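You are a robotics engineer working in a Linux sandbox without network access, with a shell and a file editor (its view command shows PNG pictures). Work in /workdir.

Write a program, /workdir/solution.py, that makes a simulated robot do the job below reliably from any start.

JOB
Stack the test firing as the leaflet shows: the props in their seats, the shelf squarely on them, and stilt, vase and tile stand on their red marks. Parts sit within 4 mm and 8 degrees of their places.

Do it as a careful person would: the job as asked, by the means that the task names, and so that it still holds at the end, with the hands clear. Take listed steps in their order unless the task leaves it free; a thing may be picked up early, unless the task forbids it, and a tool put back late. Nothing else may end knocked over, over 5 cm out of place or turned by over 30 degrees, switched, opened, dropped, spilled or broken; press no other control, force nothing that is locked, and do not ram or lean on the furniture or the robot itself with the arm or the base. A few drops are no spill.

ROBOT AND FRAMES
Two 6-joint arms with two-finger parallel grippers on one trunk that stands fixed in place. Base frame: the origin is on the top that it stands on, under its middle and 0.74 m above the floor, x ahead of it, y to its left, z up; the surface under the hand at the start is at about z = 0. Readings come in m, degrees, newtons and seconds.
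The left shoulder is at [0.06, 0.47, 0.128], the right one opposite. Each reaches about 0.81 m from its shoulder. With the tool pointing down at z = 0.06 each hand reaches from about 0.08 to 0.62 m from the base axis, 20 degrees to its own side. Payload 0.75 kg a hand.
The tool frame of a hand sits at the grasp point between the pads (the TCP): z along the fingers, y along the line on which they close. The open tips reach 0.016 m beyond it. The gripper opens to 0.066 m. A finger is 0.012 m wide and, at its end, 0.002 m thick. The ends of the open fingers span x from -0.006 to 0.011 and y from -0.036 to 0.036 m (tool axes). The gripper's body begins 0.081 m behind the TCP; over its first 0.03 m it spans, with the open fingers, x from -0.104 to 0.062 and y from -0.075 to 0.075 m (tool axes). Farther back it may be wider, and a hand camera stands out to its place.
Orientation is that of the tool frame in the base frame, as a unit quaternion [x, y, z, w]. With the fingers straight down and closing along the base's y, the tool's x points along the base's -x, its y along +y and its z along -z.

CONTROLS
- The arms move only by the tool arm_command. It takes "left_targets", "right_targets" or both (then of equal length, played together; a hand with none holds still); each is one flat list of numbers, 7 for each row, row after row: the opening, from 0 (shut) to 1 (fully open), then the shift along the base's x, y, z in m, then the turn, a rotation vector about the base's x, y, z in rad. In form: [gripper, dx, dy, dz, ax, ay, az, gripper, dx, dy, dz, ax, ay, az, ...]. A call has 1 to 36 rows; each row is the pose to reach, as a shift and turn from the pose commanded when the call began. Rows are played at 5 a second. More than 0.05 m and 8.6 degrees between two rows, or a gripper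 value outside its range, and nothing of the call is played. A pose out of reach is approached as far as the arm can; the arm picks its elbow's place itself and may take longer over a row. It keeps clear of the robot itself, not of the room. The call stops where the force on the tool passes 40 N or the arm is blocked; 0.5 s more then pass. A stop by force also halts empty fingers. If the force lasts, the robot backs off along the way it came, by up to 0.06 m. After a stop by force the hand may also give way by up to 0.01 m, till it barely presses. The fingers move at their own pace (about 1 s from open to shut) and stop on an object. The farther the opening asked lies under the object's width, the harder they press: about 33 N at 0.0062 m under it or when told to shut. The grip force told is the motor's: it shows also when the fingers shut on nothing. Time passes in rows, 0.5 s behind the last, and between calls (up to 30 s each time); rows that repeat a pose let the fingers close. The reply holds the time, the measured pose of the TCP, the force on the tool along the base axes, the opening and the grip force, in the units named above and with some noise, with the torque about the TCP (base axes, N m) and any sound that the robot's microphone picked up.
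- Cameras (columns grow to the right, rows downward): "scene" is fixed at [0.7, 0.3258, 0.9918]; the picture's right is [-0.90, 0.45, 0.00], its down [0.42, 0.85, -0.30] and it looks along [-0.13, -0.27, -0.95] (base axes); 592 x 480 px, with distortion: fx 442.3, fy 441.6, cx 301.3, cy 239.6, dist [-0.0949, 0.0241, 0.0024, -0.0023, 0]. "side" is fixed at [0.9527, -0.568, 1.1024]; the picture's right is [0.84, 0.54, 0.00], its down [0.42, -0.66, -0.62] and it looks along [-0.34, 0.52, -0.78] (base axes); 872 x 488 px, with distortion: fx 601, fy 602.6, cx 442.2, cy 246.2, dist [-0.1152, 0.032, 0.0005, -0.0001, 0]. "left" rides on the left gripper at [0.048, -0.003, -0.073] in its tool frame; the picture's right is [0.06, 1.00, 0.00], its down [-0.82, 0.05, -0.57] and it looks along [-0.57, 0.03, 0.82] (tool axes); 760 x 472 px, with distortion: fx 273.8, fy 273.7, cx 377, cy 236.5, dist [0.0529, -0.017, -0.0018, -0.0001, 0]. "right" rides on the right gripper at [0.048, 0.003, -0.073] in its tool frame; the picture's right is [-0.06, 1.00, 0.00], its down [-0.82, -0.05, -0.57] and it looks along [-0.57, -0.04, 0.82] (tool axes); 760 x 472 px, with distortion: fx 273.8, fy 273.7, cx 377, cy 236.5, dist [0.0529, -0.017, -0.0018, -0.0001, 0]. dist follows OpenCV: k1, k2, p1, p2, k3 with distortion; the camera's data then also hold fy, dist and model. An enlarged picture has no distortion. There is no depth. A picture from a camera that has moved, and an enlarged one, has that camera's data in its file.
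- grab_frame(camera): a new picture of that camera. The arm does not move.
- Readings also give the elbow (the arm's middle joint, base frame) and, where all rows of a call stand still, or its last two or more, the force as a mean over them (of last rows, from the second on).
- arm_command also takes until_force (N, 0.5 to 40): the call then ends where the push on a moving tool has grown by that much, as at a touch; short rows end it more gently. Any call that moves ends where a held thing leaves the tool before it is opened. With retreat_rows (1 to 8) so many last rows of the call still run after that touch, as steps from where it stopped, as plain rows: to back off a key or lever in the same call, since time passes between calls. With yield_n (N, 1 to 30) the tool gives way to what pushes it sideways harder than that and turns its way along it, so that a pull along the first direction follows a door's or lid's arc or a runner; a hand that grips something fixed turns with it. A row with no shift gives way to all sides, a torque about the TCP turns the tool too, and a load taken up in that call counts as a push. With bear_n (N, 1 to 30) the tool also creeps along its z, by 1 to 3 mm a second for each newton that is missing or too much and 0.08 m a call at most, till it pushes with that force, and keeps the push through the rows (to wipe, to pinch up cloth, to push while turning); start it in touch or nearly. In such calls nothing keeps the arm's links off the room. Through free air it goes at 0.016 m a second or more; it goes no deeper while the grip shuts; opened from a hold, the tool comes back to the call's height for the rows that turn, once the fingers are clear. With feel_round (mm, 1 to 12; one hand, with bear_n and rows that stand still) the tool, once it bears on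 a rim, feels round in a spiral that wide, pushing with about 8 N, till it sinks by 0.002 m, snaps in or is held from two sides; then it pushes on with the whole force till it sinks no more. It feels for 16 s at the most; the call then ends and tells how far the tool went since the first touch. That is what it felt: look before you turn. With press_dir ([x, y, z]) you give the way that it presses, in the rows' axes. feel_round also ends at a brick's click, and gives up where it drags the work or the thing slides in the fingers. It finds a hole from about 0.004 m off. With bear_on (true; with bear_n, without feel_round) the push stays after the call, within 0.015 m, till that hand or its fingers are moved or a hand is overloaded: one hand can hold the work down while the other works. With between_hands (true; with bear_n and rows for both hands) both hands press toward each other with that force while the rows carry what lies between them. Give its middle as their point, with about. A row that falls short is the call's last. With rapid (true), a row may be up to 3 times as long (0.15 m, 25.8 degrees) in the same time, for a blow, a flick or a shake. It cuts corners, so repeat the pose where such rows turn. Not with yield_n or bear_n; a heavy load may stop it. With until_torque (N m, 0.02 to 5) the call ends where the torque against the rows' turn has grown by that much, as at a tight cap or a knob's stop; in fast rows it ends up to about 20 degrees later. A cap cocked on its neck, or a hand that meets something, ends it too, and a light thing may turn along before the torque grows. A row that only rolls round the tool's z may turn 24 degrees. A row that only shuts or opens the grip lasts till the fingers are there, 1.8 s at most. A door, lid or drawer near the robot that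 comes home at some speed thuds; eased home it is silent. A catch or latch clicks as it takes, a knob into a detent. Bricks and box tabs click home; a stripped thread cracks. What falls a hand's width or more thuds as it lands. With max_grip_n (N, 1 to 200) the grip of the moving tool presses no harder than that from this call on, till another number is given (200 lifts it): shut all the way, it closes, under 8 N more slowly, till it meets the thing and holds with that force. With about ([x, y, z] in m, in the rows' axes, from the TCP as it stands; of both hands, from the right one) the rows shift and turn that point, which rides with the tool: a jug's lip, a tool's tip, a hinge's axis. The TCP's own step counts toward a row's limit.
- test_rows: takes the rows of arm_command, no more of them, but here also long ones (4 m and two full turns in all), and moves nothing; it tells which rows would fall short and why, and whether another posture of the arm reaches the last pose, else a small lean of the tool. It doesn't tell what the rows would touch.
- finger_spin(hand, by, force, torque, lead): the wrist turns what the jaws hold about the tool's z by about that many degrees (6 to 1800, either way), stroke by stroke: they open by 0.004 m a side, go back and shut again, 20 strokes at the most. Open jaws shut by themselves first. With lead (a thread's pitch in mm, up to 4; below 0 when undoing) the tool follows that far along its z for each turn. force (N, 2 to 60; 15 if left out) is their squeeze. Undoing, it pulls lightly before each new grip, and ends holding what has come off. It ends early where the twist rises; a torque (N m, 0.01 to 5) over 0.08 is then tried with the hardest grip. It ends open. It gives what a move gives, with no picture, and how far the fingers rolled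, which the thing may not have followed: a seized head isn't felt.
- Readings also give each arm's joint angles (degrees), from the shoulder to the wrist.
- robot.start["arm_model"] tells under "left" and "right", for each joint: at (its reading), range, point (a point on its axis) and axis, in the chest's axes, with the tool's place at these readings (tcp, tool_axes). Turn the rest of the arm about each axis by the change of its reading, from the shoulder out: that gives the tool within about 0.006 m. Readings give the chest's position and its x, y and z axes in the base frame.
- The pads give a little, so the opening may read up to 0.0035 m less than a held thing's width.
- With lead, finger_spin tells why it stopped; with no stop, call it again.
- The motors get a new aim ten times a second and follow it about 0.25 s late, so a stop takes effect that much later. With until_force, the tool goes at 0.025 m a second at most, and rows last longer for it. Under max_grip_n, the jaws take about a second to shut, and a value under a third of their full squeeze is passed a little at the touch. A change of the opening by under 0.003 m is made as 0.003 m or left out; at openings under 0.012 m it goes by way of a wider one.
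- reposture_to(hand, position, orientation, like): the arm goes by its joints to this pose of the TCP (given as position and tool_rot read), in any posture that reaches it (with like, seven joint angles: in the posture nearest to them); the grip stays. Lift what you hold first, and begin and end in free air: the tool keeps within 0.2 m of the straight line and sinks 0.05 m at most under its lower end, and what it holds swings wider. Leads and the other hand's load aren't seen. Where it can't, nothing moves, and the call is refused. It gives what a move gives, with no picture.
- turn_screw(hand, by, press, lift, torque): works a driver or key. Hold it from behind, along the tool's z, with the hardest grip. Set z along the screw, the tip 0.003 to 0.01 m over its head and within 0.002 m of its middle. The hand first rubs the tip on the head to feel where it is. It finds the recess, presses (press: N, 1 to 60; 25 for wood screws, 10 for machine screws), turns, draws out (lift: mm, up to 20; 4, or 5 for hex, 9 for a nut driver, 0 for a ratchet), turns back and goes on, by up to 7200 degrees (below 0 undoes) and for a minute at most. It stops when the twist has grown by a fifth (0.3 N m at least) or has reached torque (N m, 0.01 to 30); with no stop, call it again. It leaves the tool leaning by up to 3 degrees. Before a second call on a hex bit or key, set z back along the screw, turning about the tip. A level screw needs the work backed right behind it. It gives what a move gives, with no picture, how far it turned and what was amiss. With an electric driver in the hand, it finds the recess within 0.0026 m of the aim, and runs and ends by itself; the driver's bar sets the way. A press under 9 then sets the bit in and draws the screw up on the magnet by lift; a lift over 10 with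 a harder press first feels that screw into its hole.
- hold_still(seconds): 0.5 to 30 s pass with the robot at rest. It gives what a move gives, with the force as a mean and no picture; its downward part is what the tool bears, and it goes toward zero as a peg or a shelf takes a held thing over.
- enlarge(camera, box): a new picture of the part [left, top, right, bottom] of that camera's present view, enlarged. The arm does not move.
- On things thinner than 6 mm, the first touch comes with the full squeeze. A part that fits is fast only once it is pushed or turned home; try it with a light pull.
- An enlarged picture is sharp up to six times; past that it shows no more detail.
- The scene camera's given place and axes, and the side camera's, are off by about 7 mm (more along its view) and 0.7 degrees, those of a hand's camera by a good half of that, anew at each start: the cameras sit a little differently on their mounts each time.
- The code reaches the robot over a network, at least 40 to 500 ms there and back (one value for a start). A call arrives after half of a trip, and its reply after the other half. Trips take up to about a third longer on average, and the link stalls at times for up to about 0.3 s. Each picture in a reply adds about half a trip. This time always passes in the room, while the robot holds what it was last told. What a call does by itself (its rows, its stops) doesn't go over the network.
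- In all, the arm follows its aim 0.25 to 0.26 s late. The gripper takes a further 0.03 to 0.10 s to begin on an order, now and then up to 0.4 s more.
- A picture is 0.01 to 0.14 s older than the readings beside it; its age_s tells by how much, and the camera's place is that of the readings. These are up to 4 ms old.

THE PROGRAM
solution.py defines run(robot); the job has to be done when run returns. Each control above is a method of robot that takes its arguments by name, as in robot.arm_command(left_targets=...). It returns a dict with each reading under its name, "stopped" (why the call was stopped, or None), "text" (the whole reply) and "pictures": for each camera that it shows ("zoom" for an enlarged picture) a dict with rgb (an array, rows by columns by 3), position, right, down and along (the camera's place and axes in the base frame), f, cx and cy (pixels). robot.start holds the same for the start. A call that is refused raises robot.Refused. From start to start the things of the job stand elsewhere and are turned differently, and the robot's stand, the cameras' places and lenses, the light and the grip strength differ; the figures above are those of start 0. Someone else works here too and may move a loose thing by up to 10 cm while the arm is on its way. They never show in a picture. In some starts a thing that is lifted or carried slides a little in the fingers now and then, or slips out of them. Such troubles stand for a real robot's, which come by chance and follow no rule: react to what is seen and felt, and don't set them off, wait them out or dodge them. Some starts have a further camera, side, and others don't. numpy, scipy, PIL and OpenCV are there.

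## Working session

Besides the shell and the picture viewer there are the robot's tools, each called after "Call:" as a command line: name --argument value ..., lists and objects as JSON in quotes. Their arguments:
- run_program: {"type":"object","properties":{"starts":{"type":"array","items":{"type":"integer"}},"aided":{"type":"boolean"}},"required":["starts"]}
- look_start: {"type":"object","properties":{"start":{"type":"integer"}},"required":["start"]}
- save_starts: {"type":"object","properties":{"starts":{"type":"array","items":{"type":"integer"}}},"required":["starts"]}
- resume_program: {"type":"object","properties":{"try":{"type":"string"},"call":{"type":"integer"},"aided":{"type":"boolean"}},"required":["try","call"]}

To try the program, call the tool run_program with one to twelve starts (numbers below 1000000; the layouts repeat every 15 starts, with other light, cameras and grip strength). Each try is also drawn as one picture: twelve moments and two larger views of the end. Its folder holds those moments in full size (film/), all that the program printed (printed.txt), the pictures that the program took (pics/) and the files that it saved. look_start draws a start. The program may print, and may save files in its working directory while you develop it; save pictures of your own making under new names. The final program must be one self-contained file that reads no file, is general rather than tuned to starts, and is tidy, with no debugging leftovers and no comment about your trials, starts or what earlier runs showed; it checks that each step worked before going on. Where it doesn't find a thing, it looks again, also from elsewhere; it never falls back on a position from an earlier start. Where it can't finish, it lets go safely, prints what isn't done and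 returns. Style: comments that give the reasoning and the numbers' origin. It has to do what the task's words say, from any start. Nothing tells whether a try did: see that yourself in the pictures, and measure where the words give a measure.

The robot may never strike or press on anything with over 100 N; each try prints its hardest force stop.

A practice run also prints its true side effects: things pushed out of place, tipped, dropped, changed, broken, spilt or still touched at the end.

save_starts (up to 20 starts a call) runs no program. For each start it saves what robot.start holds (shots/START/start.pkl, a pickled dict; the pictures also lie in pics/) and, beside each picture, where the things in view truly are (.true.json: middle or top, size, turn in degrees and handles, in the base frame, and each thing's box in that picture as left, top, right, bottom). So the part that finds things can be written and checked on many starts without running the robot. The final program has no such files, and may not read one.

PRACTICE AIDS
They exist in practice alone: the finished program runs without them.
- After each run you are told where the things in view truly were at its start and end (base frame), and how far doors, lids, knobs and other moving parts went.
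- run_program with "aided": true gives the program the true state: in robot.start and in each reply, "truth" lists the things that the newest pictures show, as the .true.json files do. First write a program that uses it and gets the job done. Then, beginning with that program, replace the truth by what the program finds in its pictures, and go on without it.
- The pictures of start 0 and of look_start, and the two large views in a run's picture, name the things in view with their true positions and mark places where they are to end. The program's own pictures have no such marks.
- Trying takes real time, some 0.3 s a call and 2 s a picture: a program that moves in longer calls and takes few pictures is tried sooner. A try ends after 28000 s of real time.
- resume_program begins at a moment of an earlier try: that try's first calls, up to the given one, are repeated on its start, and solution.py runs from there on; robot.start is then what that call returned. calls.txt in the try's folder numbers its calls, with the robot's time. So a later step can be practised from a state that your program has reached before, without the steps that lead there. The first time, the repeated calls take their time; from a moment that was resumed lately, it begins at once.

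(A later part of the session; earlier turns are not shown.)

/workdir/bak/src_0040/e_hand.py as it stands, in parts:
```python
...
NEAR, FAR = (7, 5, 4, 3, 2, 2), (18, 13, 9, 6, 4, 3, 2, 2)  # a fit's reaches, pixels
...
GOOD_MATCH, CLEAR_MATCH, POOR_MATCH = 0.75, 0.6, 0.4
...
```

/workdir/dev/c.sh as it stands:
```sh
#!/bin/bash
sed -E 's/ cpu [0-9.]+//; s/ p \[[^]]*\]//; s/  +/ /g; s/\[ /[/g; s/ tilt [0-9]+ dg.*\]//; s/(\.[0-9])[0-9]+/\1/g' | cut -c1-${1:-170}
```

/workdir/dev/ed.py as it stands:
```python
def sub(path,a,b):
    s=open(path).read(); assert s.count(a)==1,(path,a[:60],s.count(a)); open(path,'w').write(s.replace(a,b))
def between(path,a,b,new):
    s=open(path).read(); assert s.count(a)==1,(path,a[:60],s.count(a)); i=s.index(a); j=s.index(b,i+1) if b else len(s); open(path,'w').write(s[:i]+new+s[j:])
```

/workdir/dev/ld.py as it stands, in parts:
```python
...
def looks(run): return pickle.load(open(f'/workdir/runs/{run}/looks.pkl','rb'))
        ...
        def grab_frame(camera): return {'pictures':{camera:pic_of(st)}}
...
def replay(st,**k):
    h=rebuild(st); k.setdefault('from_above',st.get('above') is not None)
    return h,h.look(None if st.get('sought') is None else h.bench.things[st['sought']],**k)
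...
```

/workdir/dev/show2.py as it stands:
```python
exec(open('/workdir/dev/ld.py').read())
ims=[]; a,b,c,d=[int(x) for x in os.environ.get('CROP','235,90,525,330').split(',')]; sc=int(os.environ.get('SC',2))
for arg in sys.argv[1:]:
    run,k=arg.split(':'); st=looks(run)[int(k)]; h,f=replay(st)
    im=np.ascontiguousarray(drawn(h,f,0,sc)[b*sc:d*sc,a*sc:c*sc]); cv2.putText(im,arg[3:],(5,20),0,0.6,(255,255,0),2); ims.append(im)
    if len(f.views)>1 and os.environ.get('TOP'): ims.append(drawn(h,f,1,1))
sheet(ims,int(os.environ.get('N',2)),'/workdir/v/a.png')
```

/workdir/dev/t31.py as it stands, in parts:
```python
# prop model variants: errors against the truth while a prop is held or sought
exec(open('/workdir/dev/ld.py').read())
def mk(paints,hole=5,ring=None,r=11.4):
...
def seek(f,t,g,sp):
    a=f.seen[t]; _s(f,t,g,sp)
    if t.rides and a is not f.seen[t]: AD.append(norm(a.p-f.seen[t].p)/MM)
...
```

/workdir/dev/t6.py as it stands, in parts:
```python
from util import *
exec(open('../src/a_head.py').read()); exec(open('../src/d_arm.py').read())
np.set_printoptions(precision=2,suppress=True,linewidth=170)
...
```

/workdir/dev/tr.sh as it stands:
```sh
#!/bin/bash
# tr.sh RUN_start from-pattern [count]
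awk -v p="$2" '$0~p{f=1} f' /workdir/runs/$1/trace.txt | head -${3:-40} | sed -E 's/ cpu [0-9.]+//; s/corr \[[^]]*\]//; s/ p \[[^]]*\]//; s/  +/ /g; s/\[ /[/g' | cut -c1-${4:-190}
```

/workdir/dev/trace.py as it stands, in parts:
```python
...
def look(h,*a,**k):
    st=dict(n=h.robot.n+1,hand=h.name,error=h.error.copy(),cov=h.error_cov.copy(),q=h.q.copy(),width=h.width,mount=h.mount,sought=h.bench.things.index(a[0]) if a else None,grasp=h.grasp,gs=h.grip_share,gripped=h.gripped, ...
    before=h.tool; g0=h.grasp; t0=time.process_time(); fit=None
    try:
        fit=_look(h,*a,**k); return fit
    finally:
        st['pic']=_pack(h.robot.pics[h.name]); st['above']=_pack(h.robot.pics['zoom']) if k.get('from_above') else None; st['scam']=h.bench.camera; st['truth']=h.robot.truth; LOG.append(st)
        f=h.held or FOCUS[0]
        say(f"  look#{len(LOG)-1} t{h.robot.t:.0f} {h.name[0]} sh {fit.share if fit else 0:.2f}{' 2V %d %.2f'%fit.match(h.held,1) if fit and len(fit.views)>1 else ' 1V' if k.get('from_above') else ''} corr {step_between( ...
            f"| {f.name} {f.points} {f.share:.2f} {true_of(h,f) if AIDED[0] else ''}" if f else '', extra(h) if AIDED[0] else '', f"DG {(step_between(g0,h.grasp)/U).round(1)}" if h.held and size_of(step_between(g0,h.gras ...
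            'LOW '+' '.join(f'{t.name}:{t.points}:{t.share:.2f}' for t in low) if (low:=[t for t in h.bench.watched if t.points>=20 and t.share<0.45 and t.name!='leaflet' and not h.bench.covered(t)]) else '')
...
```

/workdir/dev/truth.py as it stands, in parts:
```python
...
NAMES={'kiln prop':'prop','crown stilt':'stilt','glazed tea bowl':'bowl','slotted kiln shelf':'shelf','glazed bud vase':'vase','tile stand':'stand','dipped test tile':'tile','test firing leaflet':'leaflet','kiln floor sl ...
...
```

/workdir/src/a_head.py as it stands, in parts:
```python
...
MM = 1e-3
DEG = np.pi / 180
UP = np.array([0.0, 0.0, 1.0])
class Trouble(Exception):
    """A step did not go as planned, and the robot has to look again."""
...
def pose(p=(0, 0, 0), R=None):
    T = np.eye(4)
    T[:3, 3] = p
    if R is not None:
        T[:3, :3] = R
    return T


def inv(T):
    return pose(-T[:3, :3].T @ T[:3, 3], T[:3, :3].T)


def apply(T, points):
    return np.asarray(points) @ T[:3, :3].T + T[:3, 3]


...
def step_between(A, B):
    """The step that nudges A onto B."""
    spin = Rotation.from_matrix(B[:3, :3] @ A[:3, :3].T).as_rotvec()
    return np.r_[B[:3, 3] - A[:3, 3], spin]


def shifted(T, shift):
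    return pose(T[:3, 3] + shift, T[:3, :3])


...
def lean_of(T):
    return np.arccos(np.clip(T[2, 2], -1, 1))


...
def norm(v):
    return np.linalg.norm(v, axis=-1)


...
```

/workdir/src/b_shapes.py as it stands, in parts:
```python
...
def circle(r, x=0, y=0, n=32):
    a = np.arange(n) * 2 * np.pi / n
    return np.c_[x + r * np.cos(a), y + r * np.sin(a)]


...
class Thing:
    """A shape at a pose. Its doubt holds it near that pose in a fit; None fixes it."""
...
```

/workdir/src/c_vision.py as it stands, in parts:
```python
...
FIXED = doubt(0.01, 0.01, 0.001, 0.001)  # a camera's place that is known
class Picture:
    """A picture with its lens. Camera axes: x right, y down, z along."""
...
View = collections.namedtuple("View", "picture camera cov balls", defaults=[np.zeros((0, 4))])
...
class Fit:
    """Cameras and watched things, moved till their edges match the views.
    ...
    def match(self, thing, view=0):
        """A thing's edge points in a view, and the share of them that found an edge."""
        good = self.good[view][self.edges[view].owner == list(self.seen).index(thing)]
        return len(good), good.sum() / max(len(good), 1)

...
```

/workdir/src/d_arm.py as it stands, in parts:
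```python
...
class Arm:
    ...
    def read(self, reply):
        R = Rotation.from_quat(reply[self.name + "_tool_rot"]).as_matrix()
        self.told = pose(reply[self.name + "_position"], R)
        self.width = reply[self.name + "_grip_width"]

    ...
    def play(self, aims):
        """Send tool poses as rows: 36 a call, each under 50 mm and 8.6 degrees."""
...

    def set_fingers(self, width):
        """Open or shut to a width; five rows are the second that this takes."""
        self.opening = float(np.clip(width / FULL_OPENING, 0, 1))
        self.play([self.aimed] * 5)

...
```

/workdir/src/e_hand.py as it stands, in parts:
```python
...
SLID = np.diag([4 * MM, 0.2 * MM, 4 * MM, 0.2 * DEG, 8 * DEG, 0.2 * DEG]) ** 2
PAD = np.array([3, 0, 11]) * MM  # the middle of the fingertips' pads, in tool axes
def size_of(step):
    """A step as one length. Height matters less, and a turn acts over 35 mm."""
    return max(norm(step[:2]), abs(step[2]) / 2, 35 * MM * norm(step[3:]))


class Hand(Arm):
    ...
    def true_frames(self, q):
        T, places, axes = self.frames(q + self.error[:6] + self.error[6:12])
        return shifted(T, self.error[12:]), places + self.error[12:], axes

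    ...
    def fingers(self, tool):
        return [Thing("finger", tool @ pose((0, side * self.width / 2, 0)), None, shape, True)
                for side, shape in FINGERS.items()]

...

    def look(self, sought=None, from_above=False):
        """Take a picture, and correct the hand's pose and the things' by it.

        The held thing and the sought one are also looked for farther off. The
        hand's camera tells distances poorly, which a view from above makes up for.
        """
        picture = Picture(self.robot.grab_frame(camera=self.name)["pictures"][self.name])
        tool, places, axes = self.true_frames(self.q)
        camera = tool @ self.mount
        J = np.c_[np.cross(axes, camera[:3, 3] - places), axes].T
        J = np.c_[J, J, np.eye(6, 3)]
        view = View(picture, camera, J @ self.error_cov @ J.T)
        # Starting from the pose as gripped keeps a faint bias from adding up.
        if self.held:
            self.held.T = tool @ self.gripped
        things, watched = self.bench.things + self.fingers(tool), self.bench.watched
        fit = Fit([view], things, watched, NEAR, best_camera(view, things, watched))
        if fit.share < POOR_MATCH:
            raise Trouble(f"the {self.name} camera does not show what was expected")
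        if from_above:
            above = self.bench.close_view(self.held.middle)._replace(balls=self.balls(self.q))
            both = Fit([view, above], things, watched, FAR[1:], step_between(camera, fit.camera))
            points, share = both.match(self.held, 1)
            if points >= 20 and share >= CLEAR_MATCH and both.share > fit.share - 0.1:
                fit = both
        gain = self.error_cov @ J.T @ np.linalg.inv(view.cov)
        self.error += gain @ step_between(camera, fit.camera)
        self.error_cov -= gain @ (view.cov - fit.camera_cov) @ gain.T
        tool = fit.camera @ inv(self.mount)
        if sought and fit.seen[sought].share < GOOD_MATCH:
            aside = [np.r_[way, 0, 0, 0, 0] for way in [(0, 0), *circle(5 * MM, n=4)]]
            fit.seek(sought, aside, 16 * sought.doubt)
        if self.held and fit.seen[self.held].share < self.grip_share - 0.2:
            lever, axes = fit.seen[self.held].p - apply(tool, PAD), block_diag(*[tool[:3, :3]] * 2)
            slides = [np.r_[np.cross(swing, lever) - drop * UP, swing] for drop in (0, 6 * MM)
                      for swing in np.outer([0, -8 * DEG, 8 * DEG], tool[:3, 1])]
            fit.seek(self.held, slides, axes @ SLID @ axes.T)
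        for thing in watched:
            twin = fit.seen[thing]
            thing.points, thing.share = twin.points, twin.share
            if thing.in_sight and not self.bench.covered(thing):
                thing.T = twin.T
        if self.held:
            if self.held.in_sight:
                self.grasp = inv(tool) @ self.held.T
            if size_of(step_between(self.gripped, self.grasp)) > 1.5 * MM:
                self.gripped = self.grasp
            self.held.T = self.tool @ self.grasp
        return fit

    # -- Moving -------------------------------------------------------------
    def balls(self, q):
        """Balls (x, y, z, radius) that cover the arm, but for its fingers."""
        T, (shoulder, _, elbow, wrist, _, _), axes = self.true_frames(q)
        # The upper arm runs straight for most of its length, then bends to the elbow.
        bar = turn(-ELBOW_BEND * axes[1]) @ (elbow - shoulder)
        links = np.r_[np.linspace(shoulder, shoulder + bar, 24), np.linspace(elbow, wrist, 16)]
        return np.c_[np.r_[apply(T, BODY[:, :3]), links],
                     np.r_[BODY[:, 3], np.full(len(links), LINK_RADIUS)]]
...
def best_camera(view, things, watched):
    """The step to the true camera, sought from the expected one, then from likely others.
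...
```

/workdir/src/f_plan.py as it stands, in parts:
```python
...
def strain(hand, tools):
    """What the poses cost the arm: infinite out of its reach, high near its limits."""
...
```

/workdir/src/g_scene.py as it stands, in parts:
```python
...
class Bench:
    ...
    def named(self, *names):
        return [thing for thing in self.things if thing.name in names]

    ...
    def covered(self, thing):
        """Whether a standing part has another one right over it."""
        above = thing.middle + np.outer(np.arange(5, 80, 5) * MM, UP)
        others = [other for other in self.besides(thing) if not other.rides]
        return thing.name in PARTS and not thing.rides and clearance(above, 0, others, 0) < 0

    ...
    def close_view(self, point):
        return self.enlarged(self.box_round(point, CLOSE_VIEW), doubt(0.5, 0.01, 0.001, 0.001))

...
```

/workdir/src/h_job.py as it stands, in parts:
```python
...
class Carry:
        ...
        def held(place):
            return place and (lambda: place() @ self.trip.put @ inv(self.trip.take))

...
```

View /workdir/v/a.png

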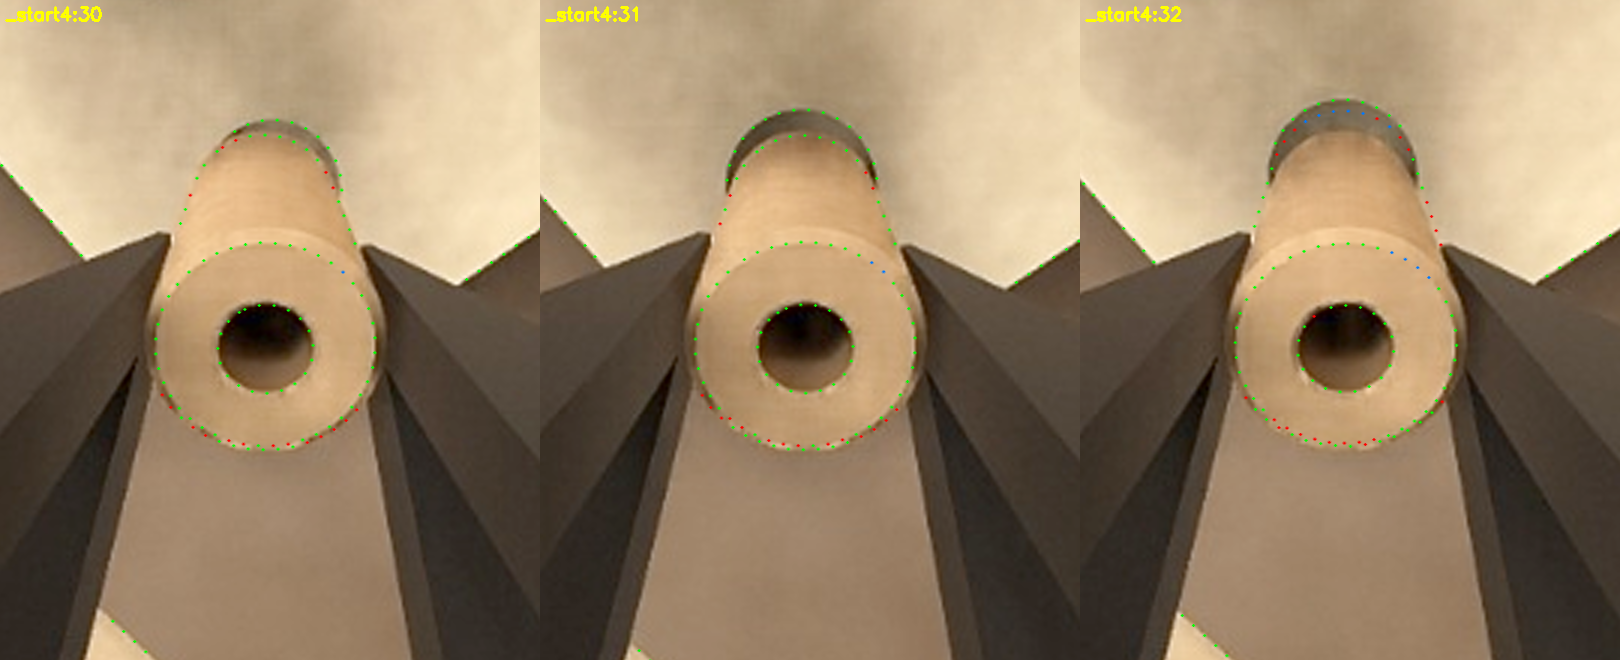

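```bash
cd /workdir; for d in runs/03[0-2]_start* runs/029* runs/028*; do grep -H " DG " $d/trace.txt | sed -E 's/ cpu [0-9.]+//; s/corr \[[^]]*\]//; s/  +/ /g; s/\[ /[/g; s/runs.//; s/.trace.txt//; s/off \[[^]]*\]//; s/ B e .* DG/ DG/' | cut -c1-170; done | head -40
```

```text
032_start1: look#16 t170 l sh 0.87 2V 33 0.97 | bowl 210 0.89 e [0.1 -0.5 0.4] 0.0 tl 1  DG [0.6 -0. -4.3 0. 1.4 0. ] 
032_start1: look#80 t729 r sh 0.72 2V 38 0.89 | green tile 63 0.89 e [0.4 0.3 -0.7] -0.1 tl 2  DG [2.7 0. 1. 0.1 0.1 0.3] 
032_start4: look#31 t333 l sh 0.91 1V | prop 103 0.82 e [-1.1 -0.9 -0.7] -0.0 tl 0  DG [2.8 0. 2.3 0. 3.6 -0. ] 
032_start4: look#51 t531 l sh 0.70 1V | prop 100 0.87 e [-0.5 0.8 -1. ] 0.0 tl 4  DG [-3.5 0. 1.1 0. -2.7 0. ] 
```

```bash
cd /workdir; ls runs/032_start6/pics | head -5; ls runs/032_start6/pics | wc -l; sed -n 98,108p runs/032_start6/calls.txt | cut -c1-220; du -sh runs; df -h /workdir | tail -1
```

```text
000_left.json
000_left.png
000_right.json
000_right.png
000_scene.json
444
98 225.7 s grab_frame
99 228.2 s arm_command
100 230.4 s arm_command
101 230.6 s grab_frame
102 233.8 s arm_command
103 236.1 s arm_command
104 237.1 s reposture_to
105 245.2 s arm_command
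106 247.7 s arm_command
107 248.0 s grab_frame
108 248.4 s enlarge
2.8G	runs
/dev/vda        252G  4.4G   77G   6% /
```

```bash
cd /workdir; python - <<'E'
import pickle,numpy as np
S=pickle.load(open('runs/032_start6/scenes.pkl','rb'))
for k in (2,3):
    print([(t['centre'],t['tilt']) for t in S[k]['truth'] if 'prop' in t['name']])
E
sed -n 36,62p runs/032_start1/trace.txt | sed -E 's/ cpu [0-9.]+//; s/corr \[[^]]*\]//; s/  +/ /g; s/\[ /[/g' | cut -c1-200 | tail -16; dev/tr.sh 032_start1 "CARRY green" 45 200 | tail -33
```

```text
[([0.54, -0.205, 0.044], 0), ([0.528, -0.143, 0.044], 0), ([0.54, -0.081, 0.044], 0)]
[([0.54, -0.205, 0.044], 0), ([0.528, -0.143, 0.044], 0), ([0.532, -0.085, 0.044], 0)]
 fingers 0 -> 54.6 moved [0.9 -0.2 -0.3 -0.12 -0.34 -0.1 ] F [1.7 -0.7 3.1]
 look#15 t160 l sh 0.94 | bowl 207 0.92 e [0.1 -0.7 0. ] 0.0 tl 0 
 slide [0. 0. 22.] miss [-0.2 0.2 -2.7 0.1 0.3 -0.2] Fz -4.7
 PUT call 72
 travel left [39.78 37.93 55.47 9.11 83.53 121.19] miss [0.15 1.72 -2.48 0.1 -0. 0.24] w 54.2 F [5.2 -4. 1.8]
 look#16 t170 l sh 0.87 2V 33 0.97 | bowl 210 0.89 e [0.1 -0.5 0.4] 0.0 tl 1 off [0.6 2.3 24.4 -1.2 -0.1 0.1] B e [-0.5 -0.2 0. ] 0.3 tl 0 DG [0.6 -0. -4.3 0. 1.4 0. ] 
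 slide [-0.6 -3. -17.3] miss [0.2 -0.2 5.1 -0.3 -0.1 -0.1] Fz 1.1
 look#17 t174 l sh 0.97 2V 36 1.00 | bowl 210 0.91 e [-0.2 -0.4 0.3] 0.0 tl 0 off [0.3 -0.4 12.3 -0.4 -0. -0.1] B e [-0.5 -0.2 0. ] 0.3 tl 0 
 slide [-0.3 0.2 -14.7] miss [1.5 0.2 2.7 0. -0.3 -0.1] Fz 5.7
 look#18 t179 l sh 0.97 2V 34 1.00 | bowl 211 0.94 e [-0.2 0.1 0.3] -0.0 tl 0 off [1.4 0.3 0.3 0. -0.4 -0. ] B e [-0.5 -0.2 0. ] 0.3 tl 0 
 fingers 66 -> 66.1 moved [-1.1 0.5 -2.5 0.26 0.23 -0.02] F [-1.7 2.5 0.4]
 slide [0.8 4.9 34.6] miss [0.2 0.4 -0.6 0.2 0.2 -0.1] Fz -3.1
 look#19 t186 l sh 0.98 | bowl 185 0.95 e [-0.2 0.2 0.2] -0.0 tl 0 
 travel left [-17.74 -18.34 107.16 0. 91.18 -17.74] miss [-0.8 -1. 4.2 0.23 -0.92 0.23] w 66.1 F [4.8 0.5 2.9]
SURVEY#2 z4 missing [] new [] bowl[20. -0.1] stilt[18.5 -0.2]
CARRY prop right cost 0.2 tilt -20 w 25 call 92 t 196
 slide [0. 0. 22.] miss [-0.3 0.9 0.5 0.2 0.1 0.2] Fz -2.7
 PUT call 330
 travel right [43.16 51.73 35.05 50.8 55.51 -63.98] miss [1.45 0.12 1.65 -0.2 -0.14 -0.22] w 5.9 F [-10.1 -9.4 -1.4]
 look#78 t720 r sh 0.79 2V 36 1.00 | green tile 59 0.81 e [0. 0.6 -1.1] -0.1 tl 0 off [1.3 1.5 22.9 0.1 -0. -0.2] B e [-0.2 0.1 0. ] 0.1 tl 0 
 slide [-1.2 -1.4 -2.9] miss [-1.6 0.3 -5.3 0. 0.5 0.1] Fz 1.2
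 look#79 t723 r sh 0.83 2V 37 1.00 | green tile 60 0.87 e [-0.4 0.4 -0.6] 0.3 tl 1 off [-1.3 -2. 15.4 -0.1 0.4 0.2] B e [-0.2 2.3 0. ] 0.1 tl 0 
 slide [1. 1.9 12.6] miss [-1. -1.1 2.9 0. -0.1 0. ] Fz -2.1
 slide [1. 1.1 -10.9] miss [-0.6 -0.1 1.4 0.1 -0.2 0.1] Fz 2.6
 look#80 t729 r sh 0.72 2V 38 0.89 | green tile 63 0.89 e [0.4 0.3 -0.7] -0.1 tl 2 off [-0.5 0.3 17.3 0.1 0.1 -0.2] B e [-0.2 2.1 0. ] 0.1 tl 0 DG [2.7 0. 1. 0.1 0.1 0.3] 
 slide [0.4 -0.2 -8.3] miss [0.2 -0.2 -7.6 -0.3 0.4 -0.3] Fz 0.0
 slide [0.1 -2.7 0.5] miss [-0.2 1.9 -2.5 0. 0.2 -0.1] Fz 0.4
 look#81 t735 r sh 0.92 1V | green tile 41 0.88 e [0.1 -0.5 0.4] 0.1 tl 2 off [0.5 -1.5 1.4 -0. 0.2 -0.1] B e [-0.4 2. -0. ] 0.2 tl 0 
 slide [0.2 0.1 0.6] miss [1.2 -0.2 1. 0.2 -0.4 -0.1] Fz -2.3
 look#82 t739 r sh 0.85 2V 23 0.65 | green tile 43 0.74 e [-0.3 -1.1 0.7] 0.1 tl 2 off [0.2 -3.3 2.7 0. -0.5 0.3] B e [-0.4 3.1 -0. ] -0.1 tl 0 
 slide [-1.1 -0.3 -0.6] miss [0.1 -0.2 -0.8 0.1 0.3 -0.3] Fz 0.9
 look#83 t743 r sh 0.92 1V | green tile 40 0.82 e [-0.3 -0.8 1.4] 0.5 tl 2 off [-0.5 -3.8 1.4 0.1 0.4 -0.3] B e [-0.1 3.1 -0. ] -0.2 tl 0 
 slide [-0.5 0.6 0.7] miss [0.1 0.1 0.4 0.2 0.2 -0.1] Fz -0.6
 look#84 t746 r sh 0.88 2V 23 0.61 | green tile 43 0.74 e [0.6 -1.2 0.5] 0.7 tl 2 off [-0. -3.3 2.5 0.2 0. -0.4] B e [-0.3 3.1 -0. ] 0.0 tl 0 
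 fingers 25 -> 24.8 moved [-0.4 0.3 0. 0. -0.22 0.06] F [-7.7 -7.8 0.1]
 slide [-0.2 -30.4 17.3] miss [0.5 0.3 -3.5 -0.1 0.1 -0.2] Fz 0.7
 look#85 t753 r sh 0.97 | green tile 48 0.92 e [0. -0.7 0.7] 0.7 tl 0 
 travel right [-17.74 -18.34 107.16 0. 91.18 -17.74] miss [-0.8 0.7 3.4 0. -0.92 -0.11] w 24.8 F [4.8 -1.8 2.2]
SURVEY#10 z1 missing [] new [] vase[-34.2 0.1] prop[-46.1 0. ] prop[42.5 -62. ] prop[41.7 61.3] shelf[1.5 -0.7] bowl[20. -0.1] green[41.3 17.8] stand[41.5 -0.4] stilt[18.5 -0.2]
CARRY blue tile right cost 1.8 tilt 60 w 7 call 361 t 764
 fingers 25 -> 24.8 moved [-0.4 0. -0.3 0. -0. -0.11] F [3.8 -0.9 2.6]
 travel right [32.49 16.07 114.76 85.47 46.95 -122.01] miss [-1.26 0.27 -4.63 -0.56 0.34 0.23] w 24.8 F [1.4 0.1 2.3]
 look#86 t778 r sh 0.85 | blue tile 59 0.97 e [0.1 -0.7 -0. ] 1.0 tl 0 
 travel right [32.06 19.57 115.05 87.87 47.84 -127.08] miss [0.2 1.15 -0.01 0.04 0.16 -0.06] w 24.8 F [0.8 0.6 2.5]
 look#87 t781 r sh 0.86 | blue tile 53 0.96 e [0.1 -0.9 -0. ] 1.0 tl 0 
 slide [-0.7 18.9 -11.1] miss [-0.1 0.4 -0.1 0.1 0.2 -0. ] Fz 2.2
 look#88 t784 r sh 0.86 | blue tile 62 0.95 e [0.1 -1.2 -0. ] 0.9 tl 0 
 slide [-0.4 9.7 -6.2] miss [-0. -0.1 -0.2 0.2 0.1 -0. ] Fz 1.6
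 fingers 0 -> 5.9 moved [0.6 0.6 -0.4 -0.18 -0.1 -0.15] F [-1.1 -1.9 0.2]
```

```bash
cd /workdir; CROP=230,60,530,300 SC=2 N=2 python dev/show2.py 032_start1:78 032_start1:79 032_start1:80 032_start1:83
```

```text
(no output)
```

View /workdir/v/a.png

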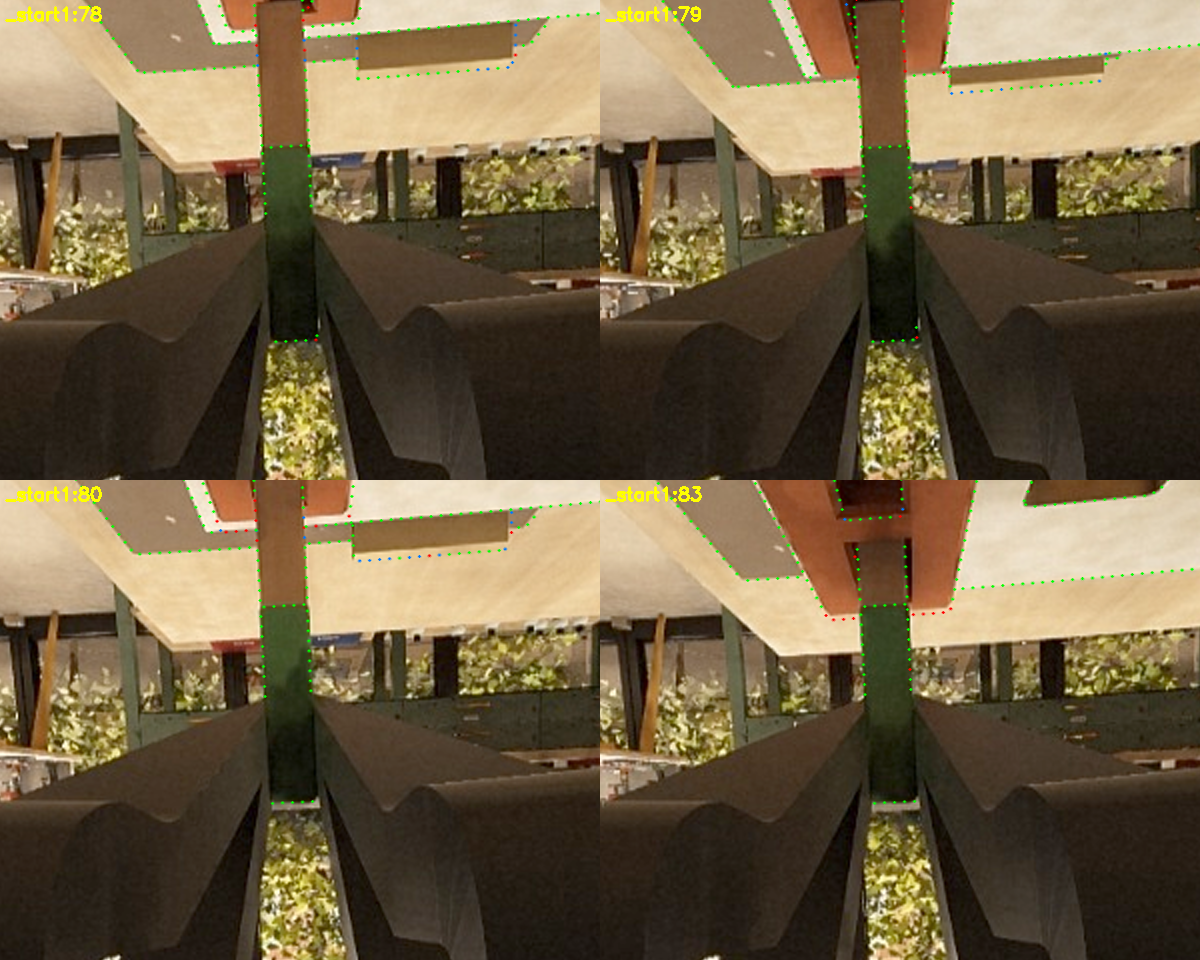

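```bash
cd /workdir; TOP=1 CROP=230,60,530,300 SC=2 N=2 python dev/show2.py 032_start1:79 032_start1:82
```

```text
(no output)
```

View /workdir/v/a.png

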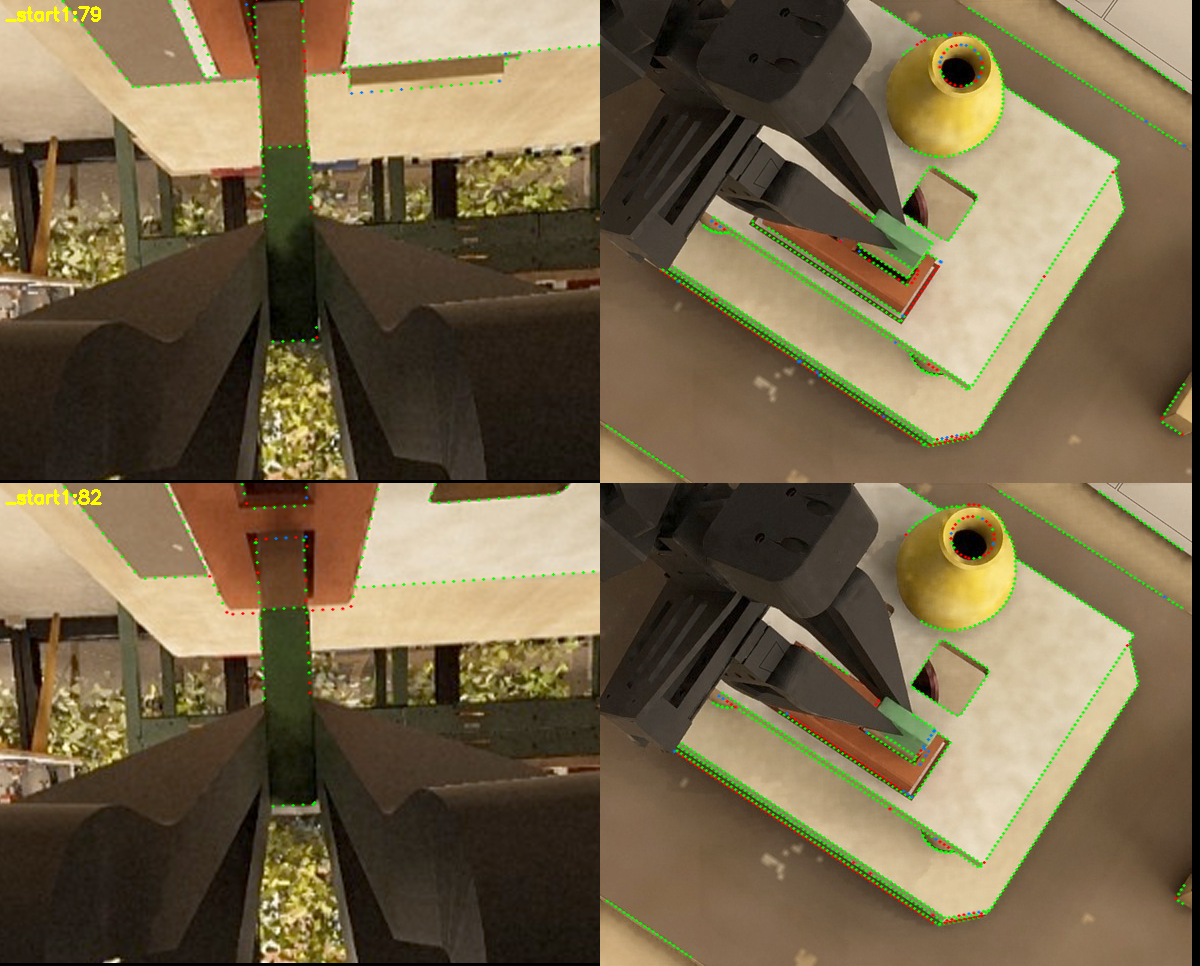

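```bash
cd /workdir; cp -r src bak/src_0230; cat dev/ed.py; python - <<'E'
exec(open('dev/ed.py').read())
p='src/e_hand.py'
between(p,'''    def look(self, sought=None, from_above=False):''','''    # -- Moving -------''','''    def look(self, sought=None, from_above=False):
        """Take a picture, and correct the hand's pose and the things' by it.

        The held thing and the sought one are also looked for farther off. The
        hand's camera tells distances poorly, which a view from above makes up for.
        """
        picture = Picture(self.robot.grab_frame(camera=self.name)["pictures"][self.name])
        tool, places, axes = self.true_frames(self.q)
        camera = tool @ self.mount
        J = np.c_[np.cross(axes, camera[:3, 3] - places), axes].T
        J = np.c_[J, J, np.eye(6, 3)]
        view = View(picture, camera, J @ self.error_cov @ J.T)
        # Setting out from the pose as gripped keeps one wrong fit from lasting.
        if self.held:
            self.held.T = tool @ self.gripped
        things, watched = self.bench.things + self.fingers(tool), self.bench.watched
        fit = Fit([view], things, watched, NEAR, best_camera(view, things, watched))
        if fit.share < POOR_MATCH:
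            raise Trouble(f"the {self.name} camera does not show what was expected")
        if self.held and self.seek_slide(fit):
            self.held.T = camera @ inv(fit.camera) @ fit.seen[self.held].T
            fit = Fit([view], things, watched, NEAR[2:], step_between(camera, fit.camera))
        if from_above:
            views = [view, self.bench.close_view(self.held.middle)._replace(balls=self.balls(self.q))]
            both = Fit(views, things, watched, FAR[1:-2], step_between(camera, fit.camera), True)
            first = np.ravel([step_between(v.camera, T) for v, T in zip(views, both.cameras)])
            both = Fit(views, things, watched, NEAR[1:], first)
            points, share = both.match(self.held, 1)
            if points >= 20 and share >= CLEAR_MATCH and both.share > fit.share - 0.1:
                fit = both
        gain = self.error_cov @ J.T @ np.linalg.inv(view.cov)
        self.error += gain @ step_between(camera, fit.camera)
        self.error_cov -= gain @ (view.cov - fit.camera_cov) @ gain.T
        if sought and fit.seen[sought].share < GOOD_MATCH:
            aside = [np.r_[way, 0, 0, 0, 0] for way in [(0, 0), *circle(5 * MM, n=4)]]
            fit.seek(sought, aside, 16 * sought.doubt)
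        for thing in watched:
            twin = fit.seen[thing]
            thing.points, thing.share = twin.points, twin.share
            if thing.in_sight and not self.bench.covered(thing):
                thing.T = twin.T
        if self.held:
            if self.held.in_sight:
                self.grasp = self.mount @ inv(fit.camera) @ self.held.T
            self.held.T = self.tool @ self.grasp
        return fit

    def seek_slide(self, fit):
        """Try other poses for a held thing that matches worse than when it was gripped."""
        twin, tool = fit.seen[self.held], fit.camera @ inv(self.mount)
        last = step_between(twin.T, tool @ self.grasp)
        steps = [last] if size_of(last) > 1.5 * MM else []
        if twin.share < self.grip_share - 0.2:
            lever = twin.p - apply(tool, PAD)
            steps += [np.r_[np.cross(swing, lever), swing]
                      for swing in np.outer([0, -8 * DEG, 8 * DEG], tool[:3, 1])]
            steps += [np.r_[tool[:3, :3] @ (x, 0, z), 0, 0, 0] for x, z in circle(5 * MM, n=4)]
        if steps:
            axes = block_diag(tool[:3, :3], tool[:3, :3])
            fit.seek(self.held, steps, axes @ SLID @ axes.T)
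        return fit.seen[self.held] is not twin

''')
sub('src/d_arm.py','''    def set_fingers(self, width):''','''    def press(self, by):
        """Lower the aim from where it is, so that the joints keep their strain."""
        self.play([shifted(self.aimed, -by * UP)] * 3)

    def set_fingers(self, width):''')
E
cat > dev/t32.py <<'E'
# replay all looks with a held thing; print est-true error of the held thing and the bearer
exec(open('/workdir/dev/ld.py').read())
def err(h,st,thing):
    s=np.array([0.435,0.09]) if abs(h.bench.named('slab')[0].p[1]-0.09)<0.05 else np.array([0.435,-0.01])
    T=pose((*s,0.012))@inv(h.bench.named('slab')[0].T)@thing.T; m=apply(T,thing.shape.middle)
    ts=[t for t in st['truth'] or [] if NAMES[t['name']]==thing.name.split()[-1]]
    if not ts: return np.full(4,np.nan)
    t=min(ts,key=lambda t:norm(t['centre']-m)); return np.r_[(m-t['centre'])/MM,lean_of(T)/DEG-t['tilt']]
for arg in sys.argv[1:]:
    run,ks=arg.split(':'); L=looks(run); a,b=map(int,ks.split('-')); g=None
    for k in range(a,b+1):
        st=L[k]
        if not any(r for *_,r in st['things']): g=None; continue
        g=st['gripped'] if g is None else g
        st={**st,'gripped':g}; t0=time.process_time(); h,f=replay(st)
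        b_=h.bench.named('stand')[0]
        print(k,h.held.name,f'{h.held.share:.2f}',len(f.views),err(h,st,h.held).round(1),'G',(step_between(g,h.grasp)/U).round(1),'stand',err(h,st,b_)[:2].round(1),f'{time.process_time()-t0:.1f}')
E
python dev/t32.py 032_start4:29-34 032_start1:15-18 032_start1:77-84
```

```text
def sub(path,a,b):
    s=open(path).read(); assert s.count(a)==1,(path,a[:60],s.count(a)); open(path,'w').write(s.replace(a,b))
def between(path,a,b,new):
    s=open(path).read(); assert s.count(a)==1,(path,a[:60],s.count(a)); i=s.index(a); j=s.index(b,i+1) if b else len(s); open(path,'w').write(s[:i]+new+s[j:])
30 prop 0.79 1 [ 0.  -0.5 -1.3  1.5] G [ 0.7  0.1  2.7 -0.1  1.1 -0. ] stand [ 0.1 -0.2] 2.1
31 prop 0.81 1 [ 0.2  0.9 -1.2  0.1] G [-1.1  0.1  2.6 -0.1 -0.5 -0. ] stand [ 0.1 -0.2] 2.1
32 prop 0.82 1 [ 0.4 -0.4 -1.3 -0.8] G [ 0.4 -0.1  2.6  0.   0.8  0. ] stand [ 0.1 -0.2] 2.1
33 prop 0.80 1 [-0.1  0.2 -1.3 -1. ] G [ 0.5 -0.   2.7  0.   0.9 -0. ] stand [ 0.1 -0.2] 2.1
34 prop 0.62 1 [ 0.4 -0.7  1.   0.7] G [ 0.3 -0.1  0.4 -0.2 -0.6 -0. ] stand [ 0.1 -0.2] 1.9
16 bowl 0.87 2 [ 0.2 -0.4  0.4  0.1] G [ 0.5  0.1 -4.3 -0.2  1.3 -0. ] stand [0.3 0.7] 2.5
17 bowl 0.89 2 [-0.1 -0.4  0.3  0.3] G [ 0.5  0.1 -4.4 -0.1  1.4 -0. ] stand [0.3 0.7] 2.3
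18 bowl 0.87 2 [-0.1  0.1  0.3  0.3] G [ 0.5  0.  -4.4 -0.1  1.4 -0. ] stand [0.3 0.7] 1.8
78 green tile 0.80 2 [ 0.1  0.6 -0.9  0. ] G [-0.  -0.1 -0.2  0.  -0.1  0.1] stand [-0.2  0.1] 1.3
79 green tile 0.81 2 [-0.4  0.5 -0.7 -0.5] G [-0.1 -0.1  0.1 -0.   0.   0.1] stand [-0.1  0.3] 1.3
80 green tile 0.67 1 [-0.6  1.   2.3 -1.7] G [ 0.1 -0.1 -0.  -0.2 -0.  -0. ] stand [-0.8  0.6] 1.3
81 green tile 0.68 1 [ 0.2 -0.3  3.1 -1.9] G [ 0.  -0.2 -0.  -0.3 -0.   0.1] stand [-0.2  3.2] 1.6
82 green tile 0.76 1 [-1.1 -0.3  3.5 -1.5] G [ 0.1 -0.1 -0.  -0.4 -0.1 -0.1] stand [-0.8  1.5] 1.4
83 green tile 0.78 1 [-0.4 -0.4  4.1 -1.7] G [-0.1 -0.  -0.1 -0.2 -0.  -0.1] stand [0.1 2.5] 1.3
84 green tile 0.61 1 [ 0.4 -0.9  3.1 -1.7] G [ 0.1  0.1  0.  -0.1 -0.  -0.1] stand [0.  2.6] 1.3
```

```bash
cd /workdir; cat > dev/t33.py <<'E'
# forced slide search on all held looks: gain in score, size of the slide, errors with and without
exec(open('/workdir/dev/t32.py').read().split('for arg in')[0])
REC=[]
def seek(self,thing,steps,spread,**k):
    twin=self.seen[thing]
    if not thing.rides: return
    others=[o for o in self.seen.values() if o is not twin]
    views=[v._replace(camera=c,cov=FIXED) for v,c in zip(self.views,self.cameras)]
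    def fitted(step,doubt,reaches):
        guess=Thing(thing.name,twin.T,doubt,thing.shape)
        fit=Fit(views,others+[guess],[guess],reaches,np.r_[[0]*6*len(views),step])
        good=np.concatenate(fit.good); return good.sum()/(len(good)+10),fit.seen[guess]
    s0=fitted([],None,NEAR[-1:])[0]; s,best=max((fitted(st,spread,FAR) for st in steps),key=lambda o:o[0])
    REC.append((s0,s,twin,best,self.camera))
Fit.seek=seek
for run in sys.argv[1:]:
    L=looks(run); g=None
    for k,st in enumerate(L):
        if not any(r for *_,r in st['things']): g=None; continue
        if g is None: g=st['gripped']; gs=st['gs']
        h,f=replay({**st,'gripped':g,'gs':9},from_above=False); s0,s,twin,best,cam=REC[-1]
        tool=cam@inv(h.mount); d=step_between(inv(tool)@twin.T,inv(tool)@best.T)
        if size_of(d)>1.2*MM and s-s0>0.02:
            print(run[2:],k,twin.name[:5],f'drop {gs-twin.share:.2f} gain {s-s0:.2f}',(d/U).round(1)[[0,2,4]],'e0',err(h,st,twin).round(1),'e1',err(h,st,best).round(1),flush=True)
E
export OMP_NUM_THREADS=1 OPENBLAS_NUM_THREADS=1
(python dev/t33.py 031_start2 031_start7 032_start0 032_start1 > /tmp/a.txt 2>&1 &
python dev/t33.py 032_start3 032_start10 032_start6 032_start4 > /tmp/b.txt 2>&1; wait); cat /tmp/a.txt /tmp/b.txt | sed -E 's/  +/ /g; s/\[ /[/g' | cut -c1-130
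```

```text
Traceback (most recent call last):
 File "/workdir/dev/t33.py", line 20, in <module>
 if g is None: g=st['gripped']; gs=st['gs']
 ~~^^^^^^
KeyError: 'gs'
2_start3 77 green drop -0.02 gain 0.07 [-1. 2.8 -1. ] e0 [-0.8 2.5 2. -0.1] e1 [-0.8 0.7 -0. 0.2]
2_start3 78 green drop -0.04 gain 0.08 [-1.1 2.9 -1.2] e0 [-0.9 2.3 2.2 0.1] e1 [-0.9 0.4 0.2 1.2]
2_start3 79 green drop -0.10 gain 0.07 [0.6 1.5 2.1] e0 [-0.5 2.7 2.4 0.1] e1 [-0.4 1.5 0.8 2. ]
2_start3 80 green drop -0.10 gain 0.03 [0.7 1.4 2.2] e0 [-0. 2.7 1.7 0.2] e1 [0. 1.5 0.1 2.1]
2_start3 82 green drop -0.03 gain 0.06 [0.6 1.4 2. ] e0 [0.4 3.2 2. -0.6] e1 [0.5 2.1 0.5 0.6]
2_start3 88 blue drop 0.10 gain 0.05 [-1. 0.8 -2.5] e0 [-0.2 -0.9 0.8 0.5] e1 [-0.1 -0.8 1.2 2.7]
2_start3 89 blue drop 0.11 gain 0.08 [-1.2 0.3 -3.4] e0 [0.3 -0.2 -0.2 0.2] e1 [0.2 -0.8 0.7 3.5]
2_start10 26 prop drop 0.21 gain 0.04 [0.8 -2.5 11.5] e0 [0.4 -0.1 0. 0.1] e1 [3.5 2.7 0.8 11.6]
2_start10 33 prop drop 0.05 gain 0.04 [1.2 0.5 1.3] e0 [-0.5 -0. -1.4 -0.8] e1 [-0. 0.2 -1.8 0.1]
2_start6 46 prop drop 0.02 gain 0.03 [1.3 -2.4 -0.5] e0 [0. -0.3 -1. 0.2] e1 [0.3 -0.1 1.8 0.5]
2_start4 31 prop drop 0.26 gain 0.19 [-1.3 2.2 0.1] e0 [-0.2 -0. 1.2 0.2] e1 [0.2 0.8 -1.2 0.1]
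2_start4 37 prop drop 0.24 gain 0.19 [-1.5 1.9 -0.2] e0 [0.1 -0.5 1.7 0.6] e1 [0.7 0.5 -0.4 0.8]
2_start4 38 prop drop 0.24 gain 0.16 [-1.6 2. -0.1] e0 [-0.4 -0.1 1.7 0.7] e1 [0.3 1. -0.5 0.9]
2_start4 40 prop drop 0.24 gain 0.15 [-1.7 2. -0.2] e0 [-0.2 -0.1 1.6 0.6] e1 [0.5 1.1 -0.6 0.8]
2_start4 42 prop drop 0.26 gain 0.18 [-1.6 2. -0.2] e0 [-0.1 -0.4 1.2 0.7] e1 [0.6 0.7 -1. 0.8]
2_start4 44 prop drop 0.24 gain 0.21 [-1.6 2. -0.1] e0 [-0.6 -0.7 1.6 0.7] e1 [0.1 0.5 -0.6 0.8]
2_start4 46 prop drop 0.28 gain 0.18 [-1.7 1.7 -0.5] e0 [-0.6 0.1 0.9 0.5] e1 [0. 1.1 -1. 1. ]
2_start4 47 prop drop 0.22 gain 0.16 [-1.8 1.8 -0.5] e0 [-0.7 -0.2 0.9 0.5] e1 [0. 0.9 -1. 0.9]
2_start4 49 prop drop 0.27 gain 0.20 [-1.6 2. -0.2] e0 [-0.8 0.2 0.8 0.5] e1 [-0.2 1.3 -1.4 0.7]
2_start4 50 prop drop 0.28 gain 0.15 [-1.4 2. 0.1] e0 [-0.7 -0.5 1.1 0.6] e1 [-0.1 0.5 -1.1 0.5]
2_start4 51 prop drop 0.22 gain 0.21 [-0.8 3.5 0.7] e0 [-0.8 -0. 2.6 0.1] e1 [-0.5 0.8 -0.9 -0.6]
2_start4 52 prop drop 0.38 gain 0.33 [-0.2 3.3 1.5] e0 [-0.7 -0.7 3. 1.2] e1 [-0.6 -0.2 -0.3 0.4]
2_start4 53 prop drop 0.27 gain 0.25 [-0.6 3.3 1.3] e0 [-0.9 -0.7 2.7 1.1] e1 [-0.5 0. -0.7 0.2]
2_start4 59 prop drop 0.17 gain 0.13 [1.3 1. 1.7] e0 [-0.1 0.3 -0.2 0.2] e1 [-0.4 -0. -1. 1.8]
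2_start4 74 prop drop 0.14 gain 0.08 [1.7 -1.5 0.4] e0 [-0.7 0.4 -0. 0.2] e1 [-0.5 0.8 2.2 0.6]
2_start4 113 blue drop 0.09 gain 0.09 [-0.9 0.4 -2.6] e0 [-0.5 -0.4 0.1 0.2] e1 [-0.5 -0.7 0.7 2.8]
2_start4 114 blue drop -0.03 gain 0.08 [-0.9 0.4 -2.4] e0 [-0. -1.3 0.2 0.2] e1 [0. -1.6 0.7 2.6]
```

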